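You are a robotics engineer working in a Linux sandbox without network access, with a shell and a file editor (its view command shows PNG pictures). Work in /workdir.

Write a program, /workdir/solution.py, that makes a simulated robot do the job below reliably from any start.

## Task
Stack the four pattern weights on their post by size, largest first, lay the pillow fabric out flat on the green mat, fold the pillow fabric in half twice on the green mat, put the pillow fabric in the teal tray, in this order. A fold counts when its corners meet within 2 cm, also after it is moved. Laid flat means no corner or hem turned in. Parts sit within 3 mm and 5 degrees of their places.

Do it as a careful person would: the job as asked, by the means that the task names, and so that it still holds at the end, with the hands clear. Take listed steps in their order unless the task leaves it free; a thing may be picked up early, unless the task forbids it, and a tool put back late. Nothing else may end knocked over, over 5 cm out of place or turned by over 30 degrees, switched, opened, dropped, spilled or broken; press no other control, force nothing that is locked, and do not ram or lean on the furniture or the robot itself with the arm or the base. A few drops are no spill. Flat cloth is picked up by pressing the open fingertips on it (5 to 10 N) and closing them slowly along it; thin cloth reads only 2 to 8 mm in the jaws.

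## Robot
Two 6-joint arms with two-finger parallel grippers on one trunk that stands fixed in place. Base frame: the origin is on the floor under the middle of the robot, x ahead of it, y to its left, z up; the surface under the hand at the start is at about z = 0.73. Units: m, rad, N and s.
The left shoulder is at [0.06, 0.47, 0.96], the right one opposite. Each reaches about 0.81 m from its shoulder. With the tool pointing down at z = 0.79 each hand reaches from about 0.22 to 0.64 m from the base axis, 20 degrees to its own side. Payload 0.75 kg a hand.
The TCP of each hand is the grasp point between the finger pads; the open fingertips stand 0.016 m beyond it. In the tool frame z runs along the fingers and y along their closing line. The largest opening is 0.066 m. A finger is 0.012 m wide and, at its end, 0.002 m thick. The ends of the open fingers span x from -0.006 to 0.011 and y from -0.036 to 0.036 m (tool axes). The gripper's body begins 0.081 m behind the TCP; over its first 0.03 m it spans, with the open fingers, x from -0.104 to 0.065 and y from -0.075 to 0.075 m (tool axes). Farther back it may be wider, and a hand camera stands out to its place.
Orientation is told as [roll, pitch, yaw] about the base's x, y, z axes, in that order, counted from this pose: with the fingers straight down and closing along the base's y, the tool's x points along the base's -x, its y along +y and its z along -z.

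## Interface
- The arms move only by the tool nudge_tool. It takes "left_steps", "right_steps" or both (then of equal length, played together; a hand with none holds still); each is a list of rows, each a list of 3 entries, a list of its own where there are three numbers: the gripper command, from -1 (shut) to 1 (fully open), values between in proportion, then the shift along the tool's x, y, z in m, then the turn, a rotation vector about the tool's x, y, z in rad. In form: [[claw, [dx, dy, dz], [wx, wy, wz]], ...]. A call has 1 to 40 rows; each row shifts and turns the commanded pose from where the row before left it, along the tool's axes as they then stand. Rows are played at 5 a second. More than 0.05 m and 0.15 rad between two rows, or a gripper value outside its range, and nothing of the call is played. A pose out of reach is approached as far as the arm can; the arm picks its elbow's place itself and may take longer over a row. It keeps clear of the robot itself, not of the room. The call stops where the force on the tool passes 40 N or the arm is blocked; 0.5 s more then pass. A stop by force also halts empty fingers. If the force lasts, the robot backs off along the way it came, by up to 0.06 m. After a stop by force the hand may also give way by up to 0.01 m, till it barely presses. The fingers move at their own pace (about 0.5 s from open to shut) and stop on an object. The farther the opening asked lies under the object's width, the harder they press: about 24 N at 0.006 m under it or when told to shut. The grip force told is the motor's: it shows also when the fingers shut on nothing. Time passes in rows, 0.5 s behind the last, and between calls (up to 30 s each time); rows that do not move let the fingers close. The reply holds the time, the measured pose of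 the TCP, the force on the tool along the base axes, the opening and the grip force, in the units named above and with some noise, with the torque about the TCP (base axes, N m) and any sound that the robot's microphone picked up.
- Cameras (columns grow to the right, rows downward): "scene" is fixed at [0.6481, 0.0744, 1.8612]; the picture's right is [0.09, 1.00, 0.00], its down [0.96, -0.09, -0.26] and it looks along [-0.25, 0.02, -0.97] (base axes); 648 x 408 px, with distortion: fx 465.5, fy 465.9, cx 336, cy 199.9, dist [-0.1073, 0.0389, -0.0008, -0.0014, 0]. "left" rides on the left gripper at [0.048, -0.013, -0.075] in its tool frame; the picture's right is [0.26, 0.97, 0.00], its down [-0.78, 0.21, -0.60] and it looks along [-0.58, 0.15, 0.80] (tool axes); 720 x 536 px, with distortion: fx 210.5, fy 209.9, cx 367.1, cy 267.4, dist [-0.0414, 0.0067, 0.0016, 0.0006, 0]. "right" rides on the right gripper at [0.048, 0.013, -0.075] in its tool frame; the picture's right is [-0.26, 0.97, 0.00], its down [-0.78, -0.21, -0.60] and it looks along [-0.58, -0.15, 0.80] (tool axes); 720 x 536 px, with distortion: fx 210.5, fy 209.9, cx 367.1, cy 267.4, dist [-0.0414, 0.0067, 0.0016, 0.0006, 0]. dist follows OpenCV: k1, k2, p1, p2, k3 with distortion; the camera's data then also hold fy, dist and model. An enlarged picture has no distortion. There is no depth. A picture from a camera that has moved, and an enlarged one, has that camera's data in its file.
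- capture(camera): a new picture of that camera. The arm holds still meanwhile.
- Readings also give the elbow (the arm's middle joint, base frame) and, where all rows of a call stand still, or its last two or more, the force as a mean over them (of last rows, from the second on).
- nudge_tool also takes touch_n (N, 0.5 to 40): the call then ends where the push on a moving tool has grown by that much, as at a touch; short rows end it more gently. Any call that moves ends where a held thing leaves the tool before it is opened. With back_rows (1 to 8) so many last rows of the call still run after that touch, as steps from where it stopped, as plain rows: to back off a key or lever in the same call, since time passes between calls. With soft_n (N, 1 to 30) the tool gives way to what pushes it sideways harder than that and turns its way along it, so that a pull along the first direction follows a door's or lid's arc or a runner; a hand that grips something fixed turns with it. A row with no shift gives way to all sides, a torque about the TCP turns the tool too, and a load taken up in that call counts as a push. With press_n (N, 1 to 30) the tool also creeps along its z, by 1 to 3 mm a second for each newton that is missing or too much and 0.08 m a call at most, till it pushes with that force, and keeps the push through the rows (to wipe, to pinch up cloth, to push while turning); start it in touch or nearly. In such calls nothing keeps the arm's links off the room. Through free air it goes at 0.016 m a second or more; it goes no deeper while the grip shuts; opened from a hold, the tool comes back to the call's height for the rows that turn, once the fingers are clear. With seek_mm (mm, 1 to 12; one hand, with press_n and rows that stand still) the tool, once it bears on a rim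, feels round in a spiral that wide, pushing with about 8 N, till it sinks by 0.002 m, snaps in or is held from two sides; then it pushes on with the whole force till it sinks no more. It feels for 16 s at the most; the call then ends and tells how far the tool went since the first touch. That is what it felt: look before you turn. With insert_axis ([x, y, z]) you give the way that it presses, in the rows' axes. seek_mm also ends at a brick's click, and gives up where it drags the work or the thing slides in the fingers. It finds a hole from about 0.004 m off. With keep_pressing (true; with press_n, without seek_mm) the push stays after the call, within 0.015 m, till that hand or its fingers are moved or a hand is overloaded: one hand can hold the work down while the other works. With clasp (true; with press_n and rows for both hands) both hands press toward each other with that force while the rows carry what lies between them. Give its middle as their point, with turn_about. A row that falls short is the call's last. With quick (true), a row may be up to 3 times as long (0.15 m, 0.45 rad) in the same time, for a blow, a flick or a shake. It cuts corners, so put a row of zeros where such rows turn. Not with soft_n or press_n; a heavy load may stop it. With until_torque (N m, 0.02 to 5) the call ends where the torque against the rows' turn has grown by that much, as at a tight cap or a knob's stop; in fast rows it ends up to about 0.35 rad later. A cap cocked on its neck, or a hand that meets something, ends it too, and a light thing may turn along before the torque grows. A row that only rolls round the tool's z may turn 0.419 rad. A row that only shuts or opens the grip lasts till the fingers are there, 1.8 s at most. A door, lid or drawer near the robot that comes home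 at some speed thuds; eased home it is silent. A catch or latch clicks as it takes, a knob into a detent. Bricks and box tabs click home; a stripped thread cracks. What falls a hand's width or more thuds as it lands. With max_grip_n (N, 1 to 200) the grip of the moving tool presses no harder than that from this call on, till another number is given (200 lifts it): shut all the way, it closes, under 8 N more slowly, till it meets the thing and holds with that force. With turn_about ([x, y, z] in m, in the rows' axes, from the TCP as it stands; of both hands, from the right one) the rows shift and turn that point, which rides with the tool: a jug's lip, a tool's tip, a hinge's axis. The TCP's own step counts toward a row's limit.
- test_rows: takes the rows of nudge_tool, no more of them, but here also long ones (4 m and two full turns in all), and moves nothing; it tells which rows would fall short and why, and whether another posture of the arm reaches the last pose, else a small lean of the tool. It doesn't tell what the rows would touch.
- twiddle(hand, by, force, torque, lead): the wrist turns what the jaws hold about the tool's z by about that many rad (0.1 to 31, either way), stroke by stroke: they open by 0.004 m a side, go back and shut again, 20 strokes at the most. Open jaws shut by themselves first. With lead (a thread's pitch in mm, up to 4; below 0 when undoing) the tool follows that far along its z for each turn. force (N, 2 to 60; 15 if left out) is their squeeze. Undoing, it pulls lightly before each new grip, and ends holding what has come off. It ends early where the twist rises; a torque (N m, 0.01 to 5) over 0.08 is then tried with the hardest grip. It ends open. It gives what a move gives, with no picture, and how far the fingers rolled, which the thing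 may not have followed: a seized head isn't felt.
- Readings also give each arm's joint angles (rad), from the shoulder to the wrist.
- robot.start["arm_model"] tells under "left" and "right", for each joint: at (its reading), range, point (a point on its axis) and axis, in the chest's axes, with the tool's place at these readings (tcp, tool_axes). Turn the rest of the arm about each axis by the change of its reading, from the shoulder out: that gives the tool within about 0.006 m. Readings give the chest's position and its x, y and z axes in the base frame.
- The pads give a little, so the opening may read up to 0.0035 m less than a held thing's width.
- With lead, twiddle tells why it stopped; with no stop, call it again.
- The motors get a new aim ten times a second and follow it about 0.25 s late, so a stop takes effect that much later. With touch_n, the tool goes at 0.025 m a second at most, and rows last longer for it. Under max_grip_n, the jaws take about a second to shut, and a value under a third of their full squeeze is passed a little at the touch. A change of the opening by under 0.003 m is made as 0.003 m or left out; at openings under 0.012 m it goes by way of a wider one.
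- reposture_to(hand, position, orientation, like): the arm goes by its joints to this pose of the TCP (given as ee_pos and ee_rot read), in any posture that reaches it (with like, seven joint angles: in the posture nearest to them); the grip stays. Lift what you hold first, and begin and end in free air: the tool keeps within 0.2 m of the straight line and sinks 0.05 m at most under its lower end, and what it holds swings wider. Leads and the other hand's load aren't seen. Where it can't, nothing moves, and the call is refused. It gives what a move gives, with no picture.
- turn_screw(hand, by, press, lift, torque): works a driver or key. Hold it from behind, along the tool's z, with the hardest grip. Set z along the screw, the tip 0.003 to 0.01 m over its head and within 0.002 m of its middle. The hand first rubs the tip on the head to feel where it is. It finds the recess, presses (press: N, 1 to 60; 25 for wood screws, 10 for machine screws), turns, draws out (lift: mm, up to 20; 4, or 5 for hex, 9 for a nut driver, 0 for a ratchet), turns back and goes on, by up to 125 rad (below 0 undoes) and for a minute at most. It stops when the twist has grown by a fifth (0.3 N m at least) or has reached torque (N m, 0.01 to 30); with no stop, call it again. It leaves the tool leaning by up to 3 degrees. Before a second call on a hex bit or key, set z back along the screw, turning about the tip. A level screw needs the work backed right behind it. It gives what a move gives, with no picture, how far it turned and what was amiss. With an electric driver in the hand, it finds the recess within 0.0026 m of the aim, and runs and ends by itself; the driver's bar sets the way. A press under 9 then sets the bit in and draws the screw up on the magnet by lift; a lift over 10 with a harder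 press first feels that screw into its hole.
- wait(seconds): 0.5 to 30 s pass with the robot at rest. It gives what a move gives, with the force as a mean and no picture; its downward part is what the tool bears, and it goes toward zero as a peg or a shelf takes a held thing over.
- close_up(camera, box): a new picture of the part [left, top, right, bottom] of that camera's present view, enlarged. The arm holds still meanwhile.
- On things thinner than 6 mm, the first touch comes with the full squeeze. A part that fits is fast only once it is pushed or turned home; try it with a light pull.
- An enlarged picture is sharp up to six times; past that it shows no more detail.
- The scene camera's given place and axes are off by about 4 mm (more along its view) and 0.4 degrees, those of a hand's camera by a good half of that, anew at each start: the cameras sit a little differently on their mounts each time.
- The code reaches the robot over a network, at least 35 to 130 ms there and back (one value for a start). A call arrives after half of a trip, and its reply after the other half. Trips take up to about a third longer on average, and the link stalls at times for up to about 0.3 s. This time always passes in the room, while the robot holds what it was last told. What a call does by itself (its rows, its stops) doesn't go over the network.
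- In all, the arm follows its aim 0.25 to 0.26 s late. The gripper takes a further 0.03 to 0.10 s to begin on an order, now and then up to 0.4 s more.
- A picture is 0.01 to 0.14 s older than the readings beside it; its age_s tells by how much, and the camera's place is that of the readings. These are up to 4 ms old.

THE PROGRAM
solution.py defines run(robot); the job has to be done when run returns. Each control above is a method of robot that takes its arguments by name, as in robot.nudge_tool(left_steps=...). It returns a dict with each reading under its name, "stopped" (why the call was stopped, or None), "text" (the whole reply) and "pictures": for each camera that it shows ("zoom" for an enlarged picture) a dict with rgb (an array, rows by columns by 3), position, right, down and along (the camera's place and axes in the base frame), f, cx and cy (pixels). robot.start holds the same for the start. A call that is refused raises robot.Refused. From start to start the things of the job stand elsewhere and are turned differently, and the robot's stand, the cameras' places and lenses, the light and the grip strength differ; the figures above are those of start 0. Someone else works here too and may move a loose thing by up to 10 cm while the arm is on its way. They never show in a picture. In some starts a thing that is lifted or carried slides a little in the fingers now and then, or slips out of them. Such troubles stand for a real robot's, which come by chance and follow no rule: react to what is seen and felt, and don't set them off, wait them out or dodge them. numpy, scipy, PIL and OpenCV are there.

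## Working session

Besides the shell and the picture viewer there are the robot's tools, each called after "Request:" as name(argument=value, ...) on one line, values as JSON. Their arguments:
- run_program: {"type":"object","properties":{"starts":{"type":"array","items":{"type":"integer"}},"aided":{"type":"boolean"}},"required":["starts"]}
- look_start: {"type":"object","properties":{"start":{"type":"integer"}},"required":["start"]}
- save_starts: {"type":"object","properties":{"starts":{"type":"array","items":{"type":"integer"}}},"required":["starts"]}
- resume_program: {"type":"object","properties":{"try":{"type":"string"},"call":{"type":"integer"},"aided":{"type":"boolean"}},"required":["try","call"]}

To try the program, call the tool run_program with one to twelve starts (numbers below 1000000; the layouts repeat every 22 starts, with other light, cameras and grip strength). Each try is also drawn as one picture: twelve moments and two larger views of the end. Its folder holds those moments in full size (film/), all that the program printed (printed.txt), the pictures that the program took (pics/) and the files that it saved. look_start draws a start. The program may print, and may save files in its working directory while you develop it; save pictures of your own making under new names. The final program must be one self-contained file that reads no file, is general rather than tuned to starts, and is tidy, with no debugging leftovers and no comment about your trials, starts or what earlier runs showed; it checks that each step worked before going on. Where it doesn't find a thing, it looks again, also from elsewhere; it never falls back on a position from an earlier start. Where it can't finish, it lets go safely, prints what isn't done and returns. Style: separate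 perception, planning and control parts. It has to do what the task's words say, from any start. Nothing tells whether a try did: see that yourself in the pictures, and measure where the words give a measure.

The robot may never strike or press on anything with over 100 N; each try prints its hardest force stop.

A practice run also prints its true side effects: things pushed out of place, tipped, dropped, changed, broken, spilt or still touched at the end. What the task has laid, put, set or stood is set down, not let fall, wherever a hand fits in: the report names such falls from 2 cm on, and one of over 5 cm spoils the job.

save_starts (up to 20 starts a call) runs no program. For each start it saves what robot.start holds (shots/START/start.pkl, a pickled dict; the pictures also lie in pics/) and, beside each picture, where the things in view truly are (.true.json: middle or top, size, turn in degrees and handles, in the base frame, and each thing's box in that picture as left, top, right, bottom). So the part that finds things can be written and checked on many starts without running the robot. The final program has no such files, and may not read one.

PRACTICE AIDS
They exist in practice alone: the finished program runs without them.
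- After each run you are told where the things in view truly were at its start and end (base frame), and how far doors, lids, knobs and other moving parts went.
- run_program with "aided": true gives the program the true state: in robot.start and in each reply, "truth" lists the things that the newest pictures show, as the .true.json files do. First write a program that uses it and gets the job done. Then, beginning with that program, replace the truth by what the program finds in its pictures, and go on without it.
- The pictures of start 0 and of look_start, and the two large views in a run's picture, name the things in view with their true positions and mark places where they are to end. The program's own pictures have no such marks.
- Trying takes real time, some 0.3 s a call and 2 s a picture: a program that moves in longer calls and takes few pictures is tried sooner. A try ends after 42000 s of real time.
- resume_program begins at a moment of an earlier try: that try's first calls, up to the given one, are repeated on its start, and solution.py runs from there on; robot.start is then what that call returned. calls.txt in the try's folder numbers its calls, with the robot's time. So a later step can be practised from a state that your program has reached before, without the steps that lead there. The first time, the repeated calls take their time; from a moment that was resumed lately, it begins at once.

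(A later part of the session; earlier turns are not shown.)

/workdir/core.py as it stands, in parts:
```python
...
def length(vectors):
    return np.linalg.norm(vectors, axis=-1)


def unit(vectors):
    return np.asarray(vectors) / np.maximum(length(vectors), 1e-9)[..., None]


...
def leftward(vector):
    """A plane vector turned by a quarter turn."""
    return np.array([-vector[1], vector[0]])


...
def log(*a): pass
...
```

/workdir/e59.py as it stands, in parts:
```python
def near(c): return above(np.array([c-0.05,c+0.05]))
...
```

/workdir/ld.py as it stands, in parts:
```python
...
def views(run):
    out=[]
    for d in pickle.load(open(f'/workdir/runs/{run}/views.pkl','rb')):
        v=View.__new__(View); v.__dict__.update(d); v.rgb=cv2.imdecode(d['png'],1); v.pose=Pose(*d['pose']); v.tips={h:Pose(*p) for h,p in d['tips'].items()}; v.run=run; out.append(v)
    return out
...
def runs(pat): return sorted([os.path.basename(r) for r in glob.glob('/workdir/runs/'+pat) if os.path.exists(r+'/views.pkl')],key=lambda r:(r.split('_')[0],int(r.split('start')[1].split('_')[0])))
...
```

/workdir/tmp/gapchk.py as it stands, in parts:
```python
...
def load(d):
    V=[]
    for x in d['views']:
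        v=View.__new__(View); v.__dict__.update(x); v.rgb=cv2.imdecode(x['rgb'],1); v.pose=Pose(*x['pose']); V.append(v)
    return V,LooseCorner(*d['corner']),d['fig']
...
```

```bash
cd /workdir; for s in 178 180 181 186 188 189 190; do echo == $s; grep -E "NOTE (FLAT|MISHAP|FAILED|DONE|depth|SCOOP|gap)|force on the tool.*STOP|STOP.*force" runs/155_start$s/log.txt | sed 's/ [0-9]*r\] NOTE//' | cut -c1-150; done; for s in 175 176 177 179 182; do echo == $s; grep NOTE runs/155_start$s/log.txt | grep -v "NOTE tip" | sed 's/ [0-9]*r\] NOTE//' | cut -c1-60 | tr '\n' ' '; echo; done
```

```text
== 178
[137 184s FLAT 184
[166 233s depth 17
[208 300s MISHAP the packet's corners do not lie open on each other
[225 320s SCOOP 0.035 -0.035 0.12 10.0 0.0045 [[-12,7],[29,-1],[-10,-4]] [[0,0],[-9,1],[0,1]] [[0,1],[-11,0],[-1,1]] 23
[242 340s SCOOP 0.03 0.035 0.06 10.0 0.0056 [[-12,7],[18,0],[-11,-4]] [[1,0],[1,0],[1,0]] [[1,1],[-2,1],[0,1]] 21
[260 361s SCOOP 0.035 0.035 0 10.0 0.005 [[-12,8],[15,2],[-11,-4]] [[0,0],[1,0],[1,0]] [[0,0],[0,-1],[1,0]] 21
[278 381s SCOOP 0.035 -0.035 0 10.0 0.002 [[-12,7],[15,1],[-10,-4]] [[0,0],[0,0],[0,0]] [[0,0],[1,1],[0,0]] 22
[296 402s SCOOP 0.03 -0.035 0.06 10.0 0.002 [[-12,8],[16,2],[-10,-3]] [[0,0],[-1,0],[0,0]] [[-1,-1],[-2,-1],[-1,-1]] 23
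[316 424s SCOOP 0.03 -0.035 0.06 10.0 0.002 [[-12,7],[14,1],[-11,-4]] [[0,1],[0,0],[1,0]] [[0,0],[-3,1],[0,0]] 23
[335 445s SCOOP 0.04 0 0.12 10.0 0.0039 [[-12,7],[11,2],[-11,-4]] [[0,1],[-3,0],[0,0]] [[2,1],[-2,0],[0,1]] 24
[351 464s SCOOP 0.04 0.035 0.06 10.0 0.0045 [[-11,8],[9,2],[-11,-4]] [[0,2],[0,2],[1,0]] [[2,4],[2,3],[1,-1]] 24
[367 482s SCOOP 0.03 0.035 0.06 10.0 0.0022 [[-9,12],[11,5],[-10,-5]] [[0,-1],[0,0],[-1,0]] [[1,0],[1,1],[0,0]] 21
[384 503s SCOOP 0.04 -0.035 0 10.0 0.0028 [[-9,12],[12,6],[-10,-5]] [[0,0],[0,0],[-1,0]] [[0,1],[0,-3],[-1,1]] 22
[401 522s SCOOP 0.04 0.035 0 10.0 0.0039 [[-9,13],[12,3],[-11,-4]] [[0,0],[1,0],[0,0]] [[4,4],[4,4],[0,0]] 24
[418 541s SCOOP 0.04 0 0 10.0 0.0039 [[-6,16],[15,8],[-11,-5]] [[-1,0],[0,0],[0,0]] [[0,0],[3,-1],[0,0]] 25
[434 560s SCOOP 0.04 0 0.12 10.0 0.0106 [[-6,16],[18,7],[-11,-5]] [[3,-1],[2,-1],[0,1]] [[6,-2],[7,-4],[0,1]] 23
[450 579s SCOOP 0.035 0.035 0.12 10.0 0.0039 [[0,14],[25,3],[-11,-4]] [[-1,0],[-1,2],[0,0]] [[-1,-1],[-1,2],[0,-1]] 23
[467 598s SCOOP 0.04 -0.035 0.12 10.0 0.0095 [[0,13],[24,4],[-11,-4]] [[0,0],[0,0],[0,1]] [[0,0],[0,0],[0,0]] 28
[483 618s SCOOP 0.03 -0.035 0.12 10.0 0.0039 [[1,13],[24,3],[-11,-4]] [[0,0],[-1,1],[0,0]] [[2,-2],[0,-1],[0,0]] 22
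== 180
[177 272s FLAT 272
[206 323s depth 7
[272 425s gap 17 [11,-11,6] true 19 [[3,-9,1],[0,0,1],[11,-7,5],[14,-12,1]]
[287 447s MISHAP the packet's corners do not lie open on each other
[304 468s SCOOP 0.03 0 0.12 10.0 0.0058 [[-17,13],[-9,8],[-12,2]] [[1,1],[1,0],[1,1]] [[3,0],[3,0],[1,0]] 23
[321 489s SCOOP 0.04 0.035 0.06 10.0 0.0051 [[-14,13],[-6,8],[-11,2]] [[0,1],[1,0],[-1,1]] [[4,7],[6,7],[-1,0]] 26
[338 510s SCOOP 0.035 0 0 10.0 0.0035 [[-11,19],[-1,15],[-12,2]] [[1,1],[7,-2],[0,1]] [[1,1],[11,-4],[0,0]] 24
[355 530s SCOOP 0.03 0 0.06 10.0 0.0019 [[-10,20],[10,11],[-12,2]] [[0,1],[8,-6],[1,1]] [[0,0],[13,-12],[1,0]] 25
[373 552s SCOOP 0.04 -0.035 0.06 10.0 0.0038 [[-9,20],[23,-1],[-11,2]] [[0,1],[-2,-1],[-1,1]] [[0,1],[-2,-2],[-1,0]] 24
[390 573s SCOOP 0.03 0 0.06 10.0 0.0022 [[-10,20],[21,-2],[-12,2]] [[2,1],[7,-1],[0,2]] [[4,2],[11,-1],[1,1]] 24
[408 594s SCOOP 0.04 0 0.06 10.0 0.0045 [[-7,22],[32,-3],[-11,2]] [[1,1],[0,-3],[0,1]] [[0,1],[1,-1],[-1,0]] 24
[426 615s SCOOP 0.03 0 0.06 10.0 0.0026 [[-7,23],[33,-4],[-12,2]] [[0,0],[0,-1],[0,1]] [[0,0],[0,-1],[0,0]] 23
== 181
[252 348s FLAT 348
[281 397s depth 30
[324 464s gap 14 [7,11,6] true 23 [[11,9,16],[11,4,1],[0,-2,1],[2,19,11]]
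[340 485s gap 16 [-1,13,9] true 21 [[3,11,15],[10,4,1],[0,-1,1],[1,18,11]]
[354 504s gap 14 [-1,12,5] true 25 [[10,12,19],[10,3,1],[0,-2,1],[6,19,10]]
[373 525s SCOOP 0.03 0.035 0 10.0 0.0016 [[-4,17],[0,9],[-11,-4]] [[0,-1],[1,-2],[1,-1]] [[1,0],[2,-2],[0,0]] 26
[391 544s SCOOP 0.035 0 0.06 10.0 0.0024 [[-3,17],[2,7],[-10,-4]] [[0,0],[1,-2],[0,1]] [[1,0],[3,-3],[0,1]] 26
[409 564s SCOOP 0.04 0.035 0 10.0 0.0096 [[-4,16],[5,5],[-10,-5]] [[1,0],[-1,0],[0,0]] [[1,0],[0,0],[0,1]] 26
[428 585s SCOOP 0.035 0 0 10.0 0.0024 [[-4,17],[5,6],[-10,-4]] [[0,0],[-1,0],[0,0]] [[0,0],[2,-2],[0,-1]] 26
[448 607s SCOOP 0.03 -0.035 0.06 10.0 0.002 [[-4,17],[6,4],[-10,-5]] [[0,0],[0,-1],[0,0]] [[0,-1],[2,0],[0,0]] 26
== 186
[181 232s FLAT 232
[210 282s depth -28
[263 367s MISHAP the packet's corners do not lie open on each other
[279 385s SCOOP 0.03 0 0.06 10.0 0.0054 [[-27,0],[73,11],[-14,-5]] [[-1,-1],[-2,-1],[0,0]] [[3,-2],[1,-4],[0,0]] 42
[297 405s SCOOP 0.04 -0.035 0 10.0 0.0044 [[-24,-2],[75,6],[-14,-5]] [[-1,2],[10,-13],[0,1]] [[2,-1],[24,-21],[0,1]] 39
[314 424s SCOOP 0.04 -0.035 0.12 10.0 0.0037 [[-22,-4],[99,-10],[-13,-5]] [[0,2],[1,-7],[0,2]] [[1,2],[0,-16],[0,2]] 38
[331 443s SCOOP 0.03 0.035 0.06 10.0 0.0044 [[-20,-5],[102,-12],[-13,-5]] [[0,0],[-1,1],[0,0]] [[0,1],[-2,-2],[0,0]] 38
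[348 462s SCOOP 0.03 0.035 0.12 10.0 0.0041 [[-21,-4],[100,-13],[-13,-5]] [[0,1],[6,2],[-1,1]] [[0,1],[5,-1],[-1,0]] 39
[367 484s SCOOP 0.04 0 0 10.0 0.002 [[-21,-3],[106,-15],[-14,-5]] [[1,0],[0,-1],[1,0]] [[1,1],[-1,-4],[0,1]] 38
[388 506s SCOOP 0.035 0 0 10.0 0.0024 [[-20,-2],[105,-18],[-14,-4]] [[0,-1],[18,-5],[1,-1]] [[1,-1],[15,-8],[1,0]] 34
[408 528s SCOOP 0.03 0.035 0.06 10.0 0.002 [[-19,-2],[120,-27],[-13,-4]] [[0,0],[0,1],[-1,0]] [[0,1],[-3,-6],[-1,1]] 33
[427 549s SCOOP 0.04 0 0.06 10.0 0.0024 [[-19,-2],[118,-27],[-15,-4]] [[1,-2],[1,9],[1,-2]] [[1,-2],[9,5],[2,-2]] 32
[436 561s 1284r] STOP stopped in row 4 (left hand): the force on the tool passed its limit at 46 N (the readings are from after the stop); the command
[443 568s SCOOP 0.035 -0.035 0.12 10.0 0.002 [[-19,-3],[125,-29],[-13,-5]] [[1,0],[1,1],[-1,0]] [[1,0],[3,-2],[0,1]] 32
[464 591s SCOOP 0.035 0 0 10.0 0.002 [[-18,-3],[128,-32],[-14,-4]] [[-1,2],[3,-2],[-1,0]] [[2,1],[9,-3],[0,0]] 33
[484 612s SCOOP 0.03 0 0.06 10.0 0.002 [[-16,-2],[137,-33],[-13,-4]] [[0,0],[2,-3],[0,-1]] [[0,1],[2,-2],[0,0]] 33
== 188
[153 215s FLAT 215
[182 265s depth -26
[235 351s gap 20 [11,10,14] true 21 [[11,8,15],[12,-1,1],[0,-2,1],[1,10,2]]
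[251 373s gap 16 [4,11,11] true 17 [[6,9,13],[12,1,1],[0,-1,1],[0,9,2]]
[265 392s gap 17 [1,9,14] true 16 [[1,9,9],[11,0,1],[-1,-2,1],[-1,8,2]]
[282 413s SCOOP 0.035 0 0.12 10.0 0.0057 [[-11,8],[-10,9],[-12,-2]] [[-1,0],[-1,0],[0,0]] [[0,0],[2,0],[0,1]] 28
[300 434s SCOOP 0.035 -0.035 0 10.0 0.0029 [[-12,7],[-8,9],[-12,-2]] [[0,1],[-1,-1],[0,0]] [[2,1],[6,-5],[0,1]] 27
[318 454s SCOOP 0.03 -0.035 0 10.0 0.0013 [[-11,8],[-3,3],[-12,-2]] [[0,0],[0,0],[0,0]] [[0,0],[0,0],[0,0]] 28
[334 474s SCOOP 0.03 0.035 0.12 10.0 0.0034 [[-11,8],[-3,3],[-12,-2]] [[0,0],[-1,-1],[0,0]] [[1,2],[1,1],[0,0]] 27
[350 493s SCOOP 0.04 0 0.12 10.0 0.0096 [[-10,10],[-2,5],[-12,-2]] [[0,0],[0,0],[0,0]] [[1,-1],[2,0],[0,0]] 28
[366 512s SCOOP 0.04 0.035 0 10.0 0.0036 [[-8,10],[0,5],[-12,-1]] [[0,0],[0,0],[0,0]] [[0,1],[-1,0],[0,0]] 27
[384 533s SCOOP 0.04 -0.035 0 10.0 0.0031 [[-8,11],[-1,5],[-12,-1]] [[1,-1],[1,-1],[0,-1]] [[0,0],[1,0],[0,0]] 27
[401 554s SCOOP 0.035 -0.035 0.12 10.0 0.0036 [[-9,10],[0,5],[-12,-2]] [[6,-3],[5,-3],[0,0]] [[7,-2],[4,-4],[0,0]] 27
[417 573s SCOOP 0.03 0.035 0 10.0 0.0052 [[-2,8],[4,1],[-12,-2]] [[0,0],[0,0],[0,0]] [[1,1],[2,1],[0,1]] 26
[433 593s SCOOP 0.04 0.035 0 10.0 0.0052 [[-1,9],[6,3],[-12,-1]] [[0,-1],[0,-1],[1,0]] [[1,-1],[1,-1],[1,0]] 26
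[451 614s SCOOP 0.04 0 0 10.0 0.0096 [[0,8],[7,2],[-11,-1]] [[1,0],[3,-2],[0,1]] [[3,0],[16,-10],[-1,1]] 26
== 189
[118 149s FLAT 149
[147 198s depth 15
[190 266s gap 26 [21,8,15] true 25 [[21,10,10],[9,1,1],[1,-4,2],[10,6,4]]
[206 287s gap 16 [6,12,9] true 19 [[8,14,11],[9,2,1],[1,-2,2],[8,8,3]]
[220 316s gap 14 [10,10,2] true 18 [[10,11,4],[7,2,1],[0,-2,2],[16,6,3]]
[236 337s gap 11 [5,8,3] true 15 [[7,9,3],[9,0,1],[1,-3,2],[14,4,3]]
[253 356s SCOOP 0.035 0.035 0.06 10.0 0.0048 [[5,4],[-1,9],[-8,-3]] [[0,0],[1,0],[1,-1]] [[0,0],[4,1],[0,-1]] 26
[270 375s SCOOP 0.035 0 0.06 10.0 0.0048 [[5,4],[2,10],[-8,-4]] [[0,1],[0,1],[0,1]] [[2,-1],[6,-4],[0,1]] 26
[286 394s SCOOP 0.03 0 0.12 10.0 0.0051 [[7,4],[8,7],[-8,-4]] [[1,0],[4,-6],[0,0]] [[3,-1],[8,-7],[1,0]] 27
[304 414s SCOOP 0.035 0.035 0 10.0 0.0048 [[10,3],[16,0],[-7,-4]] [[0,0],[-1,0],[-1,0]] [[-1,1],[-1,1],[-1,0]] 26
[321 433s SCOOP 0.03 -0.035 0.06 10.0 0.0045 [[9,4],[15,0],[-8,-4]] [[1,0],[0,0],[1,1]] [[6,-5],[5,-5],[0,1]] 26
[337 451s SCOOP 0.035 -0.035 0.12 10.0 0.0045 [[15,0],[21,-4],[-8,-3]] [[2,-3],[0,-3],[0,-1]] [[2,-3],[1,-3],[0,-1]] 26
[354 471s SCOOP 0.04 -0.035 0.12 10.0 0.0051 [[18,-3],[22,-6],[-8,-4]] [[1,-2],[2,-6],[0,1]] [[0,-2],[13,-18],[0,1]] 26
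[371 490s SCOOP 0.03 -0.035 0.12 10.0 0.0032 [[18,-4],[36,-23],[-8,-3]] [[1,-2],[3,-4],[0,0]] [[3,-2],[6,-6],[0,1]] 26
[388 509s SCOOP 0.035 0 0.06 10.0 0.0038 [[22,-5],[43,-27],[-8,-3]] [[4,0],[15,-10],[0,-1]] [[4,1],[15,-9],[0,-1]] 23
[405 528s SCOOP 0.04 0.035 0.06 10.0 0.0032 [[25,-6],[56,-39],[-8,-3]] [[0,0],[1,1],[0,0]] [[1,1],[1,1],[0,0]] 22
[422 547s SCOOP 0.03 0 0.06 10.0 0.0029 [[26,-6],[56,-40],[-8,-3]] [[6,5],[7,6],[0,0]] [[9,4],[8,5],[0,0]] 25
[439 567s SCOOP 0.035 0 0.12 10.0 0.0042 [[36,-1],[65,-34],[-8,-3]] [[1,3],[4,3],[0,0]] [[4,2],[7,-2],[0,0]] 24
[457 587s SCOOP 0.03 0 0.06 10.0 0.0026 [[39,2],[73,-34],[-8,-3]] [[2,1],[20,-8],[0,0]] [[4,2],[29,-14],[0,0]] 24
[477 609s SCOOP 0.03 0.035 0.06 10.0 0.0019 [[43,3],[101,-50],[-8,-3]] [[1,2],[2,3],[0,0]] [[1,1],[3,0],[0,0]] 25
== 190
[152 199s FLAT 199
[181 248s depth 18
[223 317s gap 29 [17,14,19] true 24 [[17,12,14],[8,3,2],[1,-2,3],[9,16,6]]
[239 338s gap 24 [6,18,14] true 22 [[7,16,13],[9,3,1],[0,-2,3],[6,17,5]]
[253 357s gap 21 [7,16,10] true 18 [[10,14,5],[9,1,1],[1,-3,4],[5,13,4]]
[269 379s gap 21 [4,19,7] true 19 [[5,16,4],[9,3,1],[1,-2,4],[5,14,2]]
[269 379s MISHAP the fabric's corners do not meet
[286 398s SCOOP 0.04 0.035 0.12 10.0 0.0046 [[-5,12],[-4,14],[-9,-5]] [[0,0],[1,0],[0,0]] [[1,1],[2,1],[0,0]] 26
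[302 416s SCOOP 0.03 0 0.06 10.0 0.0055 [[-4,13],[-2,15],[-9,-5]] [[0,0],[0,-1],[0,0]] [[3,-3],[5,-4],[0,0]] 26
[319 436s SCOOP 0.035 0 0.06 10.0 0.0053 [[-1,10],[3,11],[-8,-5]] [[1,1],[0,0],[0,1]] [[2,0],[2,-2],[0,1]] 26
[337 456s SCOOP 0.03 0.035 0 10.0 0.0053 [[0,10],[4,10],[-8,-4]] [[-1,0],[-1,0],[-1,0]] [[0,0],[0,0],[0,0]] 26
[355 476s SCOOP 0.04 -0.035 0 10.0 0.0037 [[0,10],[4,10],[-8,-5]] [[1,-1],[1,-2],[0,0]] [[4,-2],[6,-5],[0,1]] 27
[373 496s SCOOP 0.035 0 0 10.0 0.0055 [[4,8],[10,6],[-8,-4]] [[-1,1],[0,0],[0,0]] [[-1,1],[-1,1],[-1,1]] 26
[390 516s SCOOP 0.03 0 0.06 10.0 0.0053 [[2,9],[8,7],[-9,-4]] [[0,-1],[0,-1],[0,0]] [[1,-1],[1,-1],[1,0]] 26
[408 537s SCOOP 0.04 0 0 10.0 0.0048 [[3,9],[9,6],[-8,-4]] [[0,0],[3,-3],[0,0]] [[2,1],[15,-9],[0,1]] 29
[425 557s SCOOP 0.035 0.035 0.12 10.0 0.0053 [[5,9],[24,-1],[-8,-3]] [[-1,0],[1,-4],[-1,0]] [[0,-1],[2,-6],[-1,-1]] 31
[442 578s SCOOP 0.04 0.035 0.06 10.0 0.0044 [[5,9],[26,-7],[-9,-5]] [[2,4],[2,4],[1,1]] [[3,4],[1,4],[1,1]] 32
[459 598s SCOOP 0.04 0 0.12 10.0 0.0035 [[8,13],[27,-3],[-8,-3]] [[-1,1],[1,3],[0,-1]] [[-1,1],[4,1],[0,-1]] 33
[478 619s SCOOP 0.03 0 0 10.0 0.0022 [[8,13],[31,-5],[-8,-4]] [[-1,1],[9,-6],[-1,0]] [[1,1],[16,-11],[0,1]] 29
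== 175
[57 66s -58 [66 76s 15 [76 94s 381 l2:93 r0:32 r None [91 117s -7 [101 135s 445 l2:22 r0:33 r c1:3 [118 167s dis 60 c0:70 c2:29 [132 188s -5 [142 205s 337 l1:19 r0:25 r c1:63 [162 238s dis 240 c3:2 c1:2 [176 259s -88 [185 269s -2 [200 291s -51 [210 315s 381 l2:95 r0:35 l c3:10 [228 348s dis 112 c0:1 c1:65 [239 360s ooxx 7 -66 [239 360s FAILED time 
== 176
[57 64s -32 [66 72s -17 [76 89s 314 l2:144 r0:30 r c1:57 [93 118s dis 60 c3:3 c2:18 [105 130s ooox 6 -8 [105 130s relay 1 [126 162s dis 74 c0:0 c1:26 [138 175s oooo 5 7 [138 175s stretch 1 3 [149 192s oooo 15 13 [149 192s stretch 0 3 [159 204s oooo 8 2 [159 204s stretch 1 2 [170 220s oooo 9 4 [170 220s FLAT 220 [173 227s axis 0.83 -2 -0.04 [174 227s axis 0.82 -3 -0.04 [189 246s FOLD[36,-428,-8][54,-430,0] [189 246s size [12,14] 1.024 [189 246s ends [[0.96, 23.0, 10.0], [0.41, 9.0, 20.0]] [189 246s FAILED the fabric's corners do not meet 
== 177
[57 85s -24 [67 104s 293 l3:115 r1:29 r c2:119 [85 136s dis 194 c1:48 c0:18 [99 158s -62 [108 167s -50 [117 176s -76 [126 187s 66 [141 210s -7 [151 227s 296 l3:89 r1:28 r c0:1 [168 260s dis 114 c2:73 c3:3 [180 273s xxoo 12 29 [180 273s relay -1 [206 311s dis 0 c2:3 c3:4 [217 323s xooo 7 10 [217 323s rub 0 True [229 342s xooo 22 7 [229 342s FAILED time 
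== 179
[57 69s 39 [66 77s 27 [76 94s 326 l2:131 r0:24 r c1:2 [96 128s dis 30 c3:16 c2:1 [108 141s xxoo 20 14 [108 141s rub 0 True [119 159s xxoo 25 9 [119 159s rub 1 True [130 176s xxoo 19 -34 [130 176s relay 1 [153 212s dis 0 c0:2 c1:1 [167 228s oxoo 5 13 [167 228s rub 1 True [179 246s xxoo 20 -14 [179 246s rub 0 False [183 249s xxoo 21 -15 [183 249s relay -1 [203 280s dis 30 c3:17 c2:1 [214 290s xxoo 18 23 [214 290s rub 0 True [225 308s xxoo 18 17 [225 308s rub 1 True [236 325s xxoo 12 9 [236 325s relay -1 [256 356s dis 30 c3:17 c2:2 [267 367s oxox 12 20 [267 367s rub 1 True [279 385s oxoo 5 23 [279 385s FAILED time 
== 182
[57 75s -24 [67 94s 308 l2:110 r0:21 r c2:83 [84 126s dis 60 c3:1 c2:32 [96 139s xxxx 20 4 [96 139s relay -1 [116 172s dis 60 c3:2 c2:13 [128 185s ooox 9 -9 [128 185s relay 1 [151 222s dis 60 c0:13 c1:16 [162 235s ooxo 10 8 [162 235s relay -1 [188 276s dis 60 c3:2 c2:9 [199 288s ooox 7 -2 [199 288s rub 3 True [210 307s oooo 16 -13 [210 307s stretch 1 3 [220 322s oooo 12 -16 [220 322s stretch 0 2 [230 337s oooo 10 -16 [230 337s FAILED time 
```

```bash
cd /workdir; python3 tmp/f2.py 155 2>&1 | cut -c1-190; grep -h "NOTE beyond" runs/155_*/log.txt | cut -c1-150; echo; grep -h "NOTE beyond" runs/154_*/log.txt | cut -c1-150; grep -h "NOTE gap" runs/154_start9[1249]/log.txt runs/154_start174/log.txt| cut -c1-150
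```

```text
155 178 167 r 2 o 22 50 pre3 [-39,-13 0 [-49,-11 held3 [ -3,  0, 31] 0 [ -0,-12, -3] hand [-61, 23, 20] 3 [  7,  0, 30] end3 [  2, 11,  1] 0 [-54,  9,  7] 1 [-11,  5
155 180 218 l 3 o 22 48 pre3 [-32,-18 0 [-42,-18 held3 [  2,-11, 29] 0 [ -1, -8, 21] hand [-60, 13, 18] 3 [ 11,-14, 25] end3 [  1,  9,  0] 0 [ -8,  2,  5] 1 [-11, -3
155 181 282 r 2 o 24 32 pre3 [-32,-16 0 [-44,-14 held3 [ -4,  7, 23] 0 [  0, -5, -2] hand [-58, 21, 20] 3 [  4,  7, 24] end3 [ -0, 22, 10] 0 [-15, 14, 17] 1 [-10,  5
155 186 222 r 2 o 24 37 pre3 [-29,-28 0 [-44,-15 held3 [  1,-16, 31] 0 [ -0,-13, 12] hand [-57, 23, 20] 3 [ 11,-19, 27] end3 [-81,  6, 17] 0 [-88, 19,  8] 1 [-14,  5
155 188 194 r 2 o 23 34 pre3 [-40,-16 0 [-49,-14 held3 [  1, -4, 28] 0 [ -0, -8, -3] hand [-56, 24, 20] 3 [  9, -4, 26] end3 [ -1, 12,  1] 0 [-18, 13, 19] 1 [-12,  2
155 189 148 r 2 o 29 38 pre3 [-41,-12 0 [-49, -8 held3 [ -3, -4, 27] 0 [ -1, -5, -3] hand [-58, 16, 17] 3 [  8, -5, 27] end3 [ -8,  9,  2] 0 [-21, 12, 13] 1 [ -7,  3
155 190 182 r 2 o 24 44 pre3 [-36,-13 0 [-46,-11 held3 [ -1,  7, 29] 0 [ -0,-10, -3] hand [-56, 24, 18] 3 [ 12,  6, 26] end3 [ -8, 20,  3] 0 [-39, 16, 25] 1 [ -7,  5
[193 277s 637r] NOTE beyond [[-1,3],[0,0],[0,0]] [[53,5],[10,3],[-1,-1],[-2,10]]
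[257 402s 948r] NOTE beyond [[-5,14],[-1,3],[1,2]] [[-2,2],[-6,12],[5,4],[9,0]]
[309 443s 1005r] NOTE beyond [[-2,3],[-1,1],[-1,1]] [[8,14],[8,5],[-2,1],[0,23]]
[248 343s 760r] NOTE beyond [[2,1],[3,-1],[4,-2]] [[88,21],[15,3],[1,-3],[81,8]]
[220 327s 741r] NOTE beyond [[-2,2],[-1,0],[0,-1]] [[11,9],[10,0],[-2,-1],[0,10]]
[175 242s 572r] NOTE beyond [[-2,3],[-1,1],[1,0]] [[18,15],[7,4],[-1,0],[7,9]]
[208 292s 694r] NOTE beyond [[-1,1],[0,0],[2,-1]] [[15,13],[7,3],[0,-1],[8,16]]

[258 351s 720r] NOTE beyond [[-5,3],[-4,1],[-4,1]] [[116,5],[3,8],[-5,0],[113,9]]
[522 762s 1816r] NOTE beyond [[-2,3],[-1,-1],[1,-2]] [[22,0],[4,1],[-1,-2],[-2,5]]
[1199 1690s 4236r] NOTE beyond [[-5,6],[-3,4],[-2,3]] [[-5,3],[12,3],[19,2],[39,32]]
[259 343s 675r] NOTE beyond [[-5,3],[-3,1],[-2,0]] [[17,-4],[6,5],[-2,1],[-6,2]]
[555 808s 1757r] NOTE beyond [[1,0],[1,0],[17,-7]] [[2,-2],[15,-6],[39,-8],[28,22]]
[276 360s 743r] NOTE beyond [[-5,4],[-4,2],[1,-1]] [[25,2],[9,3],[0,-2],[-6,2]]
[269 348s 708r] NOTE beyond [[-2,2],[-1,0],[0,-1]] [[31,-7],[10,2],[-2,-1],[13,-1]]
[566 774s 1730r] NOTE beyond [[0,0],[2,-1],[2,-1]] [[0,-3],[13,2],[19,8],[28,14]]
[950 1352s 3116r] NOTE beyond [[0,1],[1,0],[2,-2]] [[0,-1],[6,2],[19,-7],[10,-3]]
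[415 632s 1537r] NOTE beyond [[-11,7],[-10,6],[-8,5]] [[-11,5],[-10,10],[9,1],[2,4]]
[1275 1956s 4464r] NOTE beyond [[-6,4],[-5,2],[30,-15]] [[-7,2],[7,17],[6,0],[2,2]]
[289 381s 797r] NOTE beyond [[-7,9],[-1,2],[-1,2]] [[11,5],[10,6],[-1,1],[-8,8]]
[298 428s 877r] NOTE beyond [[2,0],[3,-2],[4,-3]] [[157,57],[11,7],[3,-3],[6,-3]]
[354 454s 960r] NOTE beyond [[-2,4],[-1,2],[13,-6]] [[21,-5],[4,19],[0,0],[12,-6]]
[1009 1377s 3062r] NOTE beyond [[-2,3],[0,0],[0,0]] [[24,-7],[5,0],[-1,-1],[9,-3]]
[924 1279s 3169r] NOTE beyond [[-2,3],[-1,2],[0,0]] [[-2,1],[74,14],[93,5],[23,25]]
[291 382s 794r] NOTE beyond [[0,1],[4,-4],[5,-5]] [[17,-11],[9,5],[0,0],[5,-5]]
[291 386s 788r] NOTE gap 28 [26,-5,11] true 30 [[27,-6,13],[15,-1,1],[6,-5,2],[0,-1,2]]
[306 406s 821r] NOTE gap 16 [1,2,11] true 20 [[3,0,12],[19,-3,1],[9,-7,2],[4,-4,3]]
[323 429s 864r] NOTE gap 9 [-1,-1,1] true 17 [[-1,-1,1],[16,-3,1],[11,-9,1],[4,-8,1]]
[343 462s 955r] NOTE gap 7 [3,0,11] true 6 [[3,-1,8],[4,3,5],[1,-1,5],[0,-1,6]]
[284 372s 755r] NOTE gap 36 [32,-10,13] true 34 [[31,-8,12],[13,1,1],[0,-1,1],[16,-3,12]]
[300 394s 788r] NOTE gap 13 [5,-3,12] true 13 [[5,-3,9],[12,2,1],[-1,-1,1],[9,-2,7]]
[314 413s 827r] NOTE gap 15 [7,-10,5] true 13 [[6,-7,8],[12,1,1],[0,-2,1],[10,-8,4]]
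[330 435s 859r] NOTE gap 17 [5,-11,12] true 15 [[6,-10,10],[12,1,1],[-1,-2,1],[11,-10,3]]
[350 468s 979r] NOTE gap 27 [16,-19,16] true 26 [[16,-17,14],[6,5,5],[0,0,5],[16,-15,5]]
[364 486s 1018r] NOTE gap 26 [16,-21,4] true 25 [[17,-18,5],[7,4,5],[0,-1,5],[16,-18,5]]
[378 504s 1056r] NOTE gap 26 [16,-21,3] true 26 [[16,-18,7],[6,5,5],[0,-1,5],[15,-18,5]]
[581 799s 1772r] NOTE gap 27 [21,6,17] true 31 [[0,-2,1],[13,3,8],[21,7,16],[27,14,1]]
[597 820s 1814r] NOTE gap 21 [14,5,15] true 32 [[0,-2,1],[12,3,8],[15,5,15],[28,14,1]]
[613 842s 1851r] NOTE gap 20 [12,5,16] true 32 [[0,-1,1],[11,3,8],[13,5,15],[27,15,1]]
[629 862s 1878r] NOTE gap 22 [13,5,18] true 33 [[-1,-2,1],[11,3,8],[13,4,15],[28,15,1]]
[643 882s 1922r] NOTE gap 19 [10,4,16] true 33 [[0,-2,1],[12,3,5],[10,4,9],[28,15,1]]
[965 1376s 3156r] NOTE gap 20 [16,-8,8] true 23 [[0,0,1],[7,4,2],[19,-5,14],[9,-2,1]]
[981 1398s 3185r] NOTE gap 14 [10,-6,8] true 17 [[0,0,1],[6,3,2],[13,-2,12],[10,-2,1]]
[997 1419s 3213r] NOTE gap 14 [10,-5,9] true 17 [[-1,1,1],[6,3,2],[12,-2,12],[10,-2,1]]
[1013 1442s 3243r] NOTE gap 14 [10,-7,5] true 17 [[-1,-1,1],[7,3,2],[12,-4,12],[10,-4,1]]
[1030 1464s 3281r] NOTE gap 15 [9,-8,9] true 13 [[0,0,1],[7,2,2],[9,-5,9],[10,-3,1]]
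[1050 1496s 3370r] NOTE gap 14 [5,-8,16] true 15 [[-1,-2,6],[4,0,7],[7,-6,18],[3,-2,5]]
[304 406s 846r] NOTE gap 24 [19,-3,15] true 22 [[18,-7,13],[16,-5,2],[5,-9,3],[-1,-3,3]]
[319 427s 881r] NOTE gap 19 [4,3,17] true 21 [[2,0,14],[19,-3,1],[7,-7,2],[2,-3,2]]
[334 448s 932r] NOTE gap 13 [1,0,8] true 18 [[0,-1,6],[17,-5,1],[7,-8,1],[3,-4,1]]
[354 476s 987r] NOTE gap 13 [2,2,13] true 13 [[1,0,9],[11,-1,1],[2,-5,2],[0,-1,3]]
[369 496s 1034r] NOTE gap 8 [1,0,7] true 12 [[0,-1,5],[11,0,1],[2,-5,2],[0,-2,2]]
[389 530s 1143r] NOTE gap 17 [10,-8,17] true 16 [[9,-8,18],[9,1,5],[0,-2,7],[9,-5,6]]
[403 548s 1184r] NOTE gap 14 [8,-8,12] true 13 [[7,-10,11],[10,1,5],[1,-3,7],[8,-6,6]]
[306 406s 839r] NOTE gap 20 [15,-10,9] true 20 [[16,-12,6],[10,5,1],[0,-1,1],[4,-6,2]]
[322 428s 877r] NOTE gap 13 [4,-6,11] true 15 [[3,-7,6],[9,6,1],[-1,0,2],[3,-5,2]]
[336 447s 919r] NOTE gap 9 [1,-1,10] true 16 [[0,0,5],[9,12,1],[-1,5,2],[4,0,2]]
[356 476s 984r] NOTE gap 14 [6,-8,11] true 15 [[5,-8,6],[9,6,1],[-1,0,2],[4,-6,2]]
[372 499s 1018r] NOTE gap 13 [6,-8,10] true 14 [[5,-7,5],[8,6,1],[-1,-1,2],[4,-7,2]]
[391 533s 1116r] NOTE gap 36 [26,-23,16] true 40 [[25,-22,9],[-3,7,7],[-6,1,9],[26,-21,6]]
[273 365s 716r] NOTE gap 25 [19,-8,10] true 27 [[22,-9,16],[12,2,1],[3,-2,1],[0,-1,3]]
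[288 387s 748r] NOTE gap 18 [4,2,19] true 18 [[3,0,17],[9,7,1],[1,2,1],[0,2,3]]
[305 424s 868r] NOTE gap 11 [2,-2,11] true 13 [[3,-3,9],[9,5,1],[1,0,1],[0,0,3]]
[323 450s 932r] NOTE gap 12 [7,-5,9] true 14 [[9,-7,10],[9,2,1],[0,-2,1],[4,-4,3]]
[338 471s 966r] NOTE gap 14 [7,-6,11] true 12 [[8,-7,9],[9,2,1],[0,-2,1],[4,-4,3]]
[352 490s 1009r] NOTE gap 16 [12,-9,7] true 14 [[12,-9,4],[9,3,1],[0,-2,1],[4,-5,3]]
[367 511s 1038r] NOTE gap 12 [5,-8,9] true 12 [[5,-8,6],[7,3,1],[0,-1,2],[3,-5,3]]
[386 544s 1129r] NOTE gap 34 [28,-17,8] true 34 [[29,-16,12],[3,5,5],[1,0,6],[28,-14,5]]
[570 833s 1799r] NOTE gap 41 [37,-9,17] true 41 [[1,-1,6],[15,-7,11],[40,-9,18],[28,22,1]]
[586 856s 1839r] NOTE gap 34 [19,-7,28] true 38 [[1,-1,4],[5,-6,10],[21,-6,27],[28,21,1]]
[601 877s 1872r] NOTE gap 34 [18,-7,29] true 39 [[0,-1,5],[5,-6,11],[20,-6,27],[29,21,1]]
[616 898s 1908r] NOTE gap 33 [19,-6,28] true 39 [[2,-1,6],[6,-6,10],[22,-4,28],[28,23,1]]
[630 918s 1946r] NOTE gap 21 [9,-10,17] true 39 [[0,-1,1],[4,-7,7],[12,-11,16],[29,20,1]]
```

```bash
cd /workdir; cat > tmp/k2.py <<'E'
import sys,re; sys.path.insert(0,'/workdir')
from ld import *
ss=lambda v:'['+','.join(f'{x:3.0f}' for x in np.ravel(v))+']'
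for r in sum((runs(p+'_*') for p in sys.argv[1:]),[]):
    L=open(f'runs/{r}/log.txt').read().splitlines(); num=lambda l:int(l[1:].split()[0])
    F=[num(l) for l in L if 'NOTE FLAT' in l]
    if not F: continue
    V=pickle.load(open(f'runs/{r}/views.pkl','rb')); T=lambda n:1000*np.array([v for v in V if v['n']<=n][-1]['truth']['pillow fabric']['own_corners'])
    for k,n in enumerate(F):
        e=next((num(l) for l in L if 'NOTE FOLD' in l and n<num(l)<n+50),None)
        if e is None: continue
        A,B=T(n),T(e); o=np.argsort(A[:,0]); near=sorted(o[:2],key=lambda i:A[i,1]); far=sorted(o[2:],key=lambda i:A[i,1])
        a=unit(A[far].mean(0)-A[near].mean(0))[:2]; out=[]
        for s,i,j in zip((1,-1),near,far):
            d=(B[i]-B[j])[:2]; out.append(f'n{i} z{A[i,2]-730:2.0f} f{j} z{A[j,2]-730:2.0f} side{length(A[i]-A[j])-310:3.0f} -> low-up {ss([d@a,s*d@leftward(a)])} z{B[i,2]-730:2.0f},{B[j,2]-730:2.0f}')
        bad=max(length((B[i]-B[j])[:2]) for i,j in zip(near,far))
        print(r[:3],r.split('start')[1],k,n,*out,'hems',ss([length(A[near[0]]-A[near[1]])-435,length(A[far[0]]-A[far[1]])-435]),'BAD' if bad>17 else '',sep=' | ')
E
python3 tmp/k2.py 150 151 152 153 154 155 | sed 's/ | / /g' | cut -c1-170
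```

```text
150 45 0 156 n0 z 2 f3 z 1 side  1 -> low-up [ -7,-13] z 7, 7 n1 z 1 f2 z 3 side  2 -> low-up [ -3,  6] z 3, 4 hems [  3, -4] 
150 46 0 120 n0 z 1 f3 z 1 side -3 -> low-up [ -3, -7] z 1, 5 n1 z 1 f2 z 1 side -6 -> low-up [ -6, 11] z 1, 1 hems [ -2, -7] 
150 47 0 150 n0 z 4 f3 z 1 side  0 -> low-up [ -6,-11] z 1, 1 n1 z 1 f2 z 1 side -1 -> low-up [ -5,  4] z 4, 7 hems [ -4, -6] 
150 48 0 191 n0 z 1 f3 z 1 side  1 -> low-up [ -4,-17] z 1, 1 n1 z 1 f2 z 1 side -1 -> low-up [ 15, 15] z 4, 1 hems [ -4,  3] BAD
150 49 0 176 n0 z 5 f3 z 1 side -8 -> low-up [ -1,-16] z 1, 1 n1 z 1 f2 z 1 side  0 -> low-up [ -5,  7] z 1, 1 hems [ -5, -1] 
150 50 0 146 n0 z 4 f3 z 1 side  1 -> low-up [ -6, -9] z 1, 2 n1 z 1 f2 z 1 side -1 -> low-up [ -7,  7] z 3, 6 hems [ -1, -1] 
150 51 0 109 n0 z 2 f3 z 2 side -1 -> low-up [ -4, -9] z 1, 3 n1 z 1 f2 z 1 side  0 -> low-up [ -3, 11] z 1, 1 hems [ -2,  2] 
150 52 0 195 n0 z 1 f3 z 1 side -4 -> low-up [ -4, -8] z 1, 1 n1 z 1 f2 z 1 side  2 -> low-up [ -3,  9] z 2, 1 hems [ -4,  0] 
150 54 0 165 n0 z 2 f3 z 2 side  1 -> low-up [ -2, -8] z 1, 6 n1 z 1 f2 z 1 side  0 -> low-up [ -4, 11] z 1, 1 hems [ -1, -2] 
150 55 0 127 n0 z 2 f3 z 1 side -2 -> low-up [ -1, -8] z 1, 6 n1 z 1 f2 z 1 side -2 -> low-up [ -6,  9] z 1, 1 hems [-11,  1] 
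150 56 0 170 n0 z 1 f3 z 1 side -3 -> low-up [ -5,-11] z 9, 6 n1 z 1 f2 z 1 side -0 -> low-up [ -7,  8] z 1, 3 hems [ -0, -6] 
151 57 0 117 n0 z 1 f3 z 1 side-11 -> low-up [ -6,-13] z 1, 1 n1 z 1 f2 z 1 side -1 -> low-up [ -5, 12] z 1, 1 hems [ -8, -1] 
151 57 1 401 n2 z 1 f1 z 1 side  2 -> low-up [ -1,-12] z 1, 1 n3 z 1 f0 z 3 side -5 -> low-up [-28, 39] z 0, 1 hems [ -6, -4] BAD
151 58 0 177 n0 z 2 f3 z 1 side -2 -> low-up [ -8,-10] z 1, 1 n1 z 1 f2 z 1 side  0 -> low-up [ -9,  8] z 1, 1 hems [ -4, -5] 
151 58 1 470 n1 z 3 f2 z 5 side -1 -> low-up [ -2, 15] z 1, 5 n0 z 1 f3 z17 side -8 -> low-up [-17,-13] z12,17 hems [ -1,-10] BAD
151 58 2 761 n1 z 2 f2 z 2 side -3 -> low-up [ -6, 10] z 1, 3 n0 z 1 f3 z19 side -8 -> low-up [ -0,-23] z 7,20 hems [ -6,-12] BAD
151 59 0 152 n0 z 1 f3 z 1 side  1 -> low-up [ -3, -9] z 1, 2 n1 z 1 f2 z 1 side -6 -> low-up [ -4,  4] z 1, 1 hems [  2, -3] 
151 59 1 563 n1 z 6 f2 z 1 side -2 -> low-up [ -2, 13] z 1, 1 n0 z 1 f3 z 8 side  1 -> low-up [-11,-10] z 1, 6 hems [ -7, -5] 
151 60 0 118 n0 z 4 f3 z 1 side -4 -> low-up [ -4,-12] z 1, 1 n1 z 1 f2 z 1 side  0 -> low-up [ -4, 11] z 1, 1 hems [ -6, -2] 
151 60 1 529 n2 z 3 f1 z 1 side  2 -> low-up [  2, -6] z 1, 2 n3 z 2 f0 z 9 side -9 -> low-up [-11,  9] z 1,10 hems [ -3,  6] 
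151 61 0 134 n3 z 1 f0 z 1 side  0 -> low-up [  1,  8] z 1, 1 n2 z 1 f1 z 1 side  2 -> low-up [ -1,-10] z 1, 2 hems [ -5,  0] 
151 61 1 411 n1 z11 f2 z 4 side -3 -> low-up [ -9,  5] z 1, 9 n0 z 1 f3 z 1 side -6 -> low-up [ -3,-15] z 2, 1 hems [ -7, -8] 
151 62 0 130 n0 z 4 f3 z 1 side -2 -> low-up [ -4, -9] z 1, 1 n1 z 2 f2 z 1 side  2 -> low-up [ -8, 11] z 1, 1 hems [ -4,  2] 
151 62 1 512 n2 z 1 f1 z 1 side  0 -> low-up [ -1,-10] z 1, 1 n3 z 7 f0 z 8 side -1 -> low-up [  4, 22] z 1, 7 hems [-15,  1] BAD
151 63 0 119 n0 z 1 f3 z 1 side -1 -> low-up [ -9,-10] z 1, 2 n1 z 1 f2 z 1 side  3 -> low-up [ -0, 13] z 1, 1 hems [ -8,  1] 
151 63 1 402 n2 z 2 f1 z 1 side -3 -> low-up [ -2, -7] z 1, 1 n3 z 1 f0 z 7 side -1 -> low-up [  3,  9] z 1, 7 hems [ -6,  1] 
151 64 0 241 n0 z 7 f3 z 1 side -3 -> low-up [ -4,-14] z 1, 1 n1 z 1 f2 z 1 side -1 -> low-up [  1, 15] z11, 5 hems [  0, -2] 
151 64 1 525 n1 z 8 f2 z 2 side -0 -> low-up [ -8, 13] z 1, 2 n0 z 5 f3 z16 side-13 -> low-up [ -6,-18] z 4,19 hems [ -5, -4] BAD
151 65 0 805 n3 z 1 f0 z 3 side  2 -> low-up [ -1,  7] z 1, 4 n2 z 1 f1 z15 side-11 -> low-up [  2,-14] z 3,15 hems [ -7,-12] 
151 65 1 1052 n3 z 1 f0 z 1 side -2 -> low-up [-12, 27] z 6, 1 n2 z 1 f1 z13 side-13 -> low-up [ -2,-15] z 1,13 hems [ -4, -6] BAD
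151 66 0 709 n3 z17 f0 z 1 side -9 -> low-up [  2,  6] z 1, 2 n2 z 1 f1 z 7 side -1 -> low-up [ -4, -9] z11, 9 hems [-10,-11] 
151 67 0 200 n0 z 1 f3 z 1 side -1 -> low-up [ -5, -9] z 1, 1 n1 z 1 f2 z 1 side  0 -> low-up [ -3, 10] z 1, 1 hems [ -1, -3] 
151 68 0 106 n0 z 1 f3 z 1 side -5 -> low-up [ -4, -8] z 1, 4 n1 z 1 f2 z 1 side -0 -> low-up [ -4, 11] z 1, 2 hems [ -0,  1] 
152 69 0 360 n0 z 1 f3 z 1 side -1 -> low-up [ -1,-10] z 5, 1 n1 z 1 f2 z 1 side -2 -> low-up [ -5,  7] z 1, 1 hems [ -1, -3] 
152 70 0 321 n3 z 7 f0 z 6 side  0 -> low-up [-11, 28] z 1, 6 n2 z 1 f1 z 5 side -1 -> low-up [ -0,-12] z 1, 7 hems [ -2,  1] BAD
152 71 0 284 n0 z 1 f3 z 1 side  0 -> low-up [ -3, -6] z 1, 5 n1 z 1 f2 z 1 side -3 -> low-up [ -3,  3] z 1, 2 hems [ -5, -0] 
152 75 0 214 n0 z 1 f3 z 1 side  1 -> low-up [ -4,-10] z 1, 1 n1 z 1 f2 z 1 side  1 -> low-up [ -4, 11] z 1, 1 hems [ -1,  1] 
152 77 0 225 n0 z 3 f3 z 1 side -3 -> low-up [ -3,-18] z 1, 1 n1 z 1 f2 z 1 side  1 -> low-up [ 13, 18] z 5, 1 hems [ -0,  2] BAD
152 78 0 255 n0 z 1 f3 z 1 side -3 -> low-up [ -5,-13] z 1, 1 n1 z 1 f2 z 1 side  2 -> low-up [ -3, 14] z 1, 1 hems [ -5, -1] 
152 79 0 214 n0 z 1 f3 z 1 side  1 -> low-up [ -3,-13] z 1, 1 n1 z 1 f2 z 1 side  3 -> low-up [ -3, 12] z 1, 1 hems [  1,  2] 
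152 80 0 390 n3 z 1 f0 z 1 side -4 -> low-up [  4, 12] z 1, 1 n2 z 3 f1 z 7 side -4 -> low-up [-10,-17] z 5,16 hems [ -5,  1] BAD
154 91 0 219 n0 z 2 f3 z 1 side -1 -> low-up [ -4,-10] z 1, 1 n1 z 1 f2 z 1 side  0 -> low-up [ -5, 10] z 1, 1 hems [  1,  2] 
154 92 0 214 n0 z 6 f3 z 1 side -5 -> low-up [ -6, -8] z 1, 1 n1 z 1 f2 z 1 side -0 -> low-up [ -3, 11] z 1, 1 hems [ -7,  2] 
154 92 1 511 n2 z 1 f1 z 1 side -3 -> low-up [ -5, -8] z 3, 4 n3 z 2 f0 z 2 side  1 -> low-up [-15, 28] z 1, 1 hems [ -2,  0] BAD
154 92 2 896 n3 z10 f0 z 1 side -8 -> low-up [  4,  9] z 1, 1 n2 z 4 f1 z 2 side -7 -> low-up [ -0,-12] z 1, 4 hems [ -8, -0] 
154 93 0 359 n3 z 1 f0 z 1 side  1 -> low-up [ -3,  8] z 1, 1 n2 z 4 f1 z 8 side -6 -> low-up [  1,-13] z 1,12 hems [ -5, -5] 
154 93 1 1216 n3 z 2 f0 z 7 side -8 -> low-up [  0,  8] z 4, 7 n2 z 1 f1 z13 side -5 -> low-up [ -5,-14] z 2,13 hems [ -4,-14] 
154 94 0 230 n0 z 2 f3 z 1 side -3 -> low-up [ -4,-10] z 1, 3 n1 z 1 f2 z 1 side -3 -> low-up [ -3, 14] z 5, 7 hems [ -9,  0] 
154 95 0 231 n0 z 3 f3 z 1 side -2 -> low-up [ -0, -9] z 1, 4 n1 z 1 f2 z 1 side -1 -> low-up [ -9, 10] z 1, 1 hems [ -6, -1] 
154 96 0 277 n0 z 4 f3 z 1 side  0 -> low-up [ -5, -6] z 1, 1 n1 z 1 f2 z 2 side -3 -> low-up [-14,  8] z 1, 1 hems [ -2, -1] 
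154 96 1 952 n1 z11 f2 z 1 side -4 -> low-up [ -1,  7] z 1, 1 n0 z 2 f3 z22 side-11 -> low-up [ -1,-23] z 3,23 hems [ -7,-12] BAD
154 98 0 224 n0 z 2 f3 z 1 side  1 -> low-up [ -4,-11] z 6, 7 n1 z 1 f2 z 1 side  1 -> low-up [ -5, 11] z 1, 1 hems [  3,  5] 
154 98 1 421 n0 z 1 f3 z 1 side -6 -> low-up [ -6,-11] z 7, 1 n1 z 1 f2 z 1 side  4 -> low-up [ -2,  9] z 1, 2 hems [  0,  1] 
154 98 2 853 n3 z 1 f0 z 3 side -4 -> low-up [-22, 29] z 1,14 n2 z 1 f1 z16 side -9 -> low-up [ -3,-12] z 5,16 hems [ -7, -8] BAD
154 99 0 236 n0 z 3 f3 z 1 side -2 -> low-up [ -5, -7] z 3, 2 n1 z 1 f2 z 1 side  3 -> low-up [ -6, 10] z 1, 1 hems [ -2,  5] 
154 168 0 202 n0 z 3 f3 z 1 side -3 -> low-up [ -4,-11] z 1, 1 n1 z 1 f2 z 1 side  1 -> low-up [ -4, 12] z 1, 1 hems [ -5,  1] 
154 168 1 467 n1 z 5 f2 z 1 side -3 -> low-up [ -3,  5] z 1, 1 n0 z 6 f3 z 1 side -4 -> low-up [ -5, -4] z 1, 5 hems [ -9, -4] 
154 171 0 1140 n2 z 1 f1 z15 side -8 -> low-up [  1,-19] z 5,15 n3 z10 f0 z 1 side -2 -> low-up [-32, 41] z 0, 1 hems [ -6,-11] BAD
154 174 0 203 n0 z 7 f3 z 1 side -4 -> low-up [ -5,-10] z 1, 1 n1 z 1 f2 z 1 side  2 -> low-up [ -3, 10] z 1, 1 hems [ -3,  0] 
154 174 1 498 n2 z 1 f1 z 1 side  1 -> low-up [ -8,-15] z 1, 1 n3 z 1 f0 z 6 side  1 -> low-up [-23, 28] z 1,16 hems [ -7, -6] BAD
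155 176 0 170 n0 z 3 f3 z 1 side -2 -> low-up [ -5,-16] z 1, 1 n1 z 1 f2 z 1 side -4 -> low-up [ 12, 19] z 9, 1 hems [-10, -3] BAD
155 178 0 137 n0 z 4 f3 z 1 side -1 -> low-up [ -5,-12] z 1, 3 n1 z 1 f2 z 1 side -4 -> low-up [ -3, 11] z 1, 1 hems [ -6,  0] 
155 180 0 177 n3 z 2 f0 z 1 side -2 -> low-up [  1, 10] z 2, 1 n2 z 4 f1 z 3 side -6 -> low-up [ -2,-11] z 1, 4 hems [ -7,  1] 
155 181 0 252 n0 z 5 f3 z 1 side -4 -> low-up [ -4,-11] z 1, 1 n1 z 3 f2 z 1 side -0 -> low-up [ -5, 10] z 1, 1 hems [ -5, -0] 
155 186 0 181 n0 z 1 f3 z12 side -4 -> low-up [-16,-14] z 8,11 n1 z 1 f2 z 1 side -0 -> low-up [ -5, 13] z 1, 1 hems [ -3,  2] BAD
155 188 0 153 n0 z 1 f3 z 1 side  0 -> low-up [ -3, -8] z 1, 3 n1 z 1 f2 z 1 side  1 -> low-up [ -2, 10] z 1, 1 hems [ -7,  4] 
155 189 0 118 n0 z 1 f3 z 1 side -1 -> low-up [ -5, -9] z 1, 1 n1 z 1 f2 z 1 side  1 -> low-up [ -3,  9] z 1, 2 hems [ -5, -0] 
155 190 0 152 n0 z10 f3 z 1 side -6 -> low-up [ -5,-10] z 1, 4 n1 z 1 f2 z 1 side -0 -> low-up [ -5,  6] z 2, 3 hems [ -5, -8] 
```

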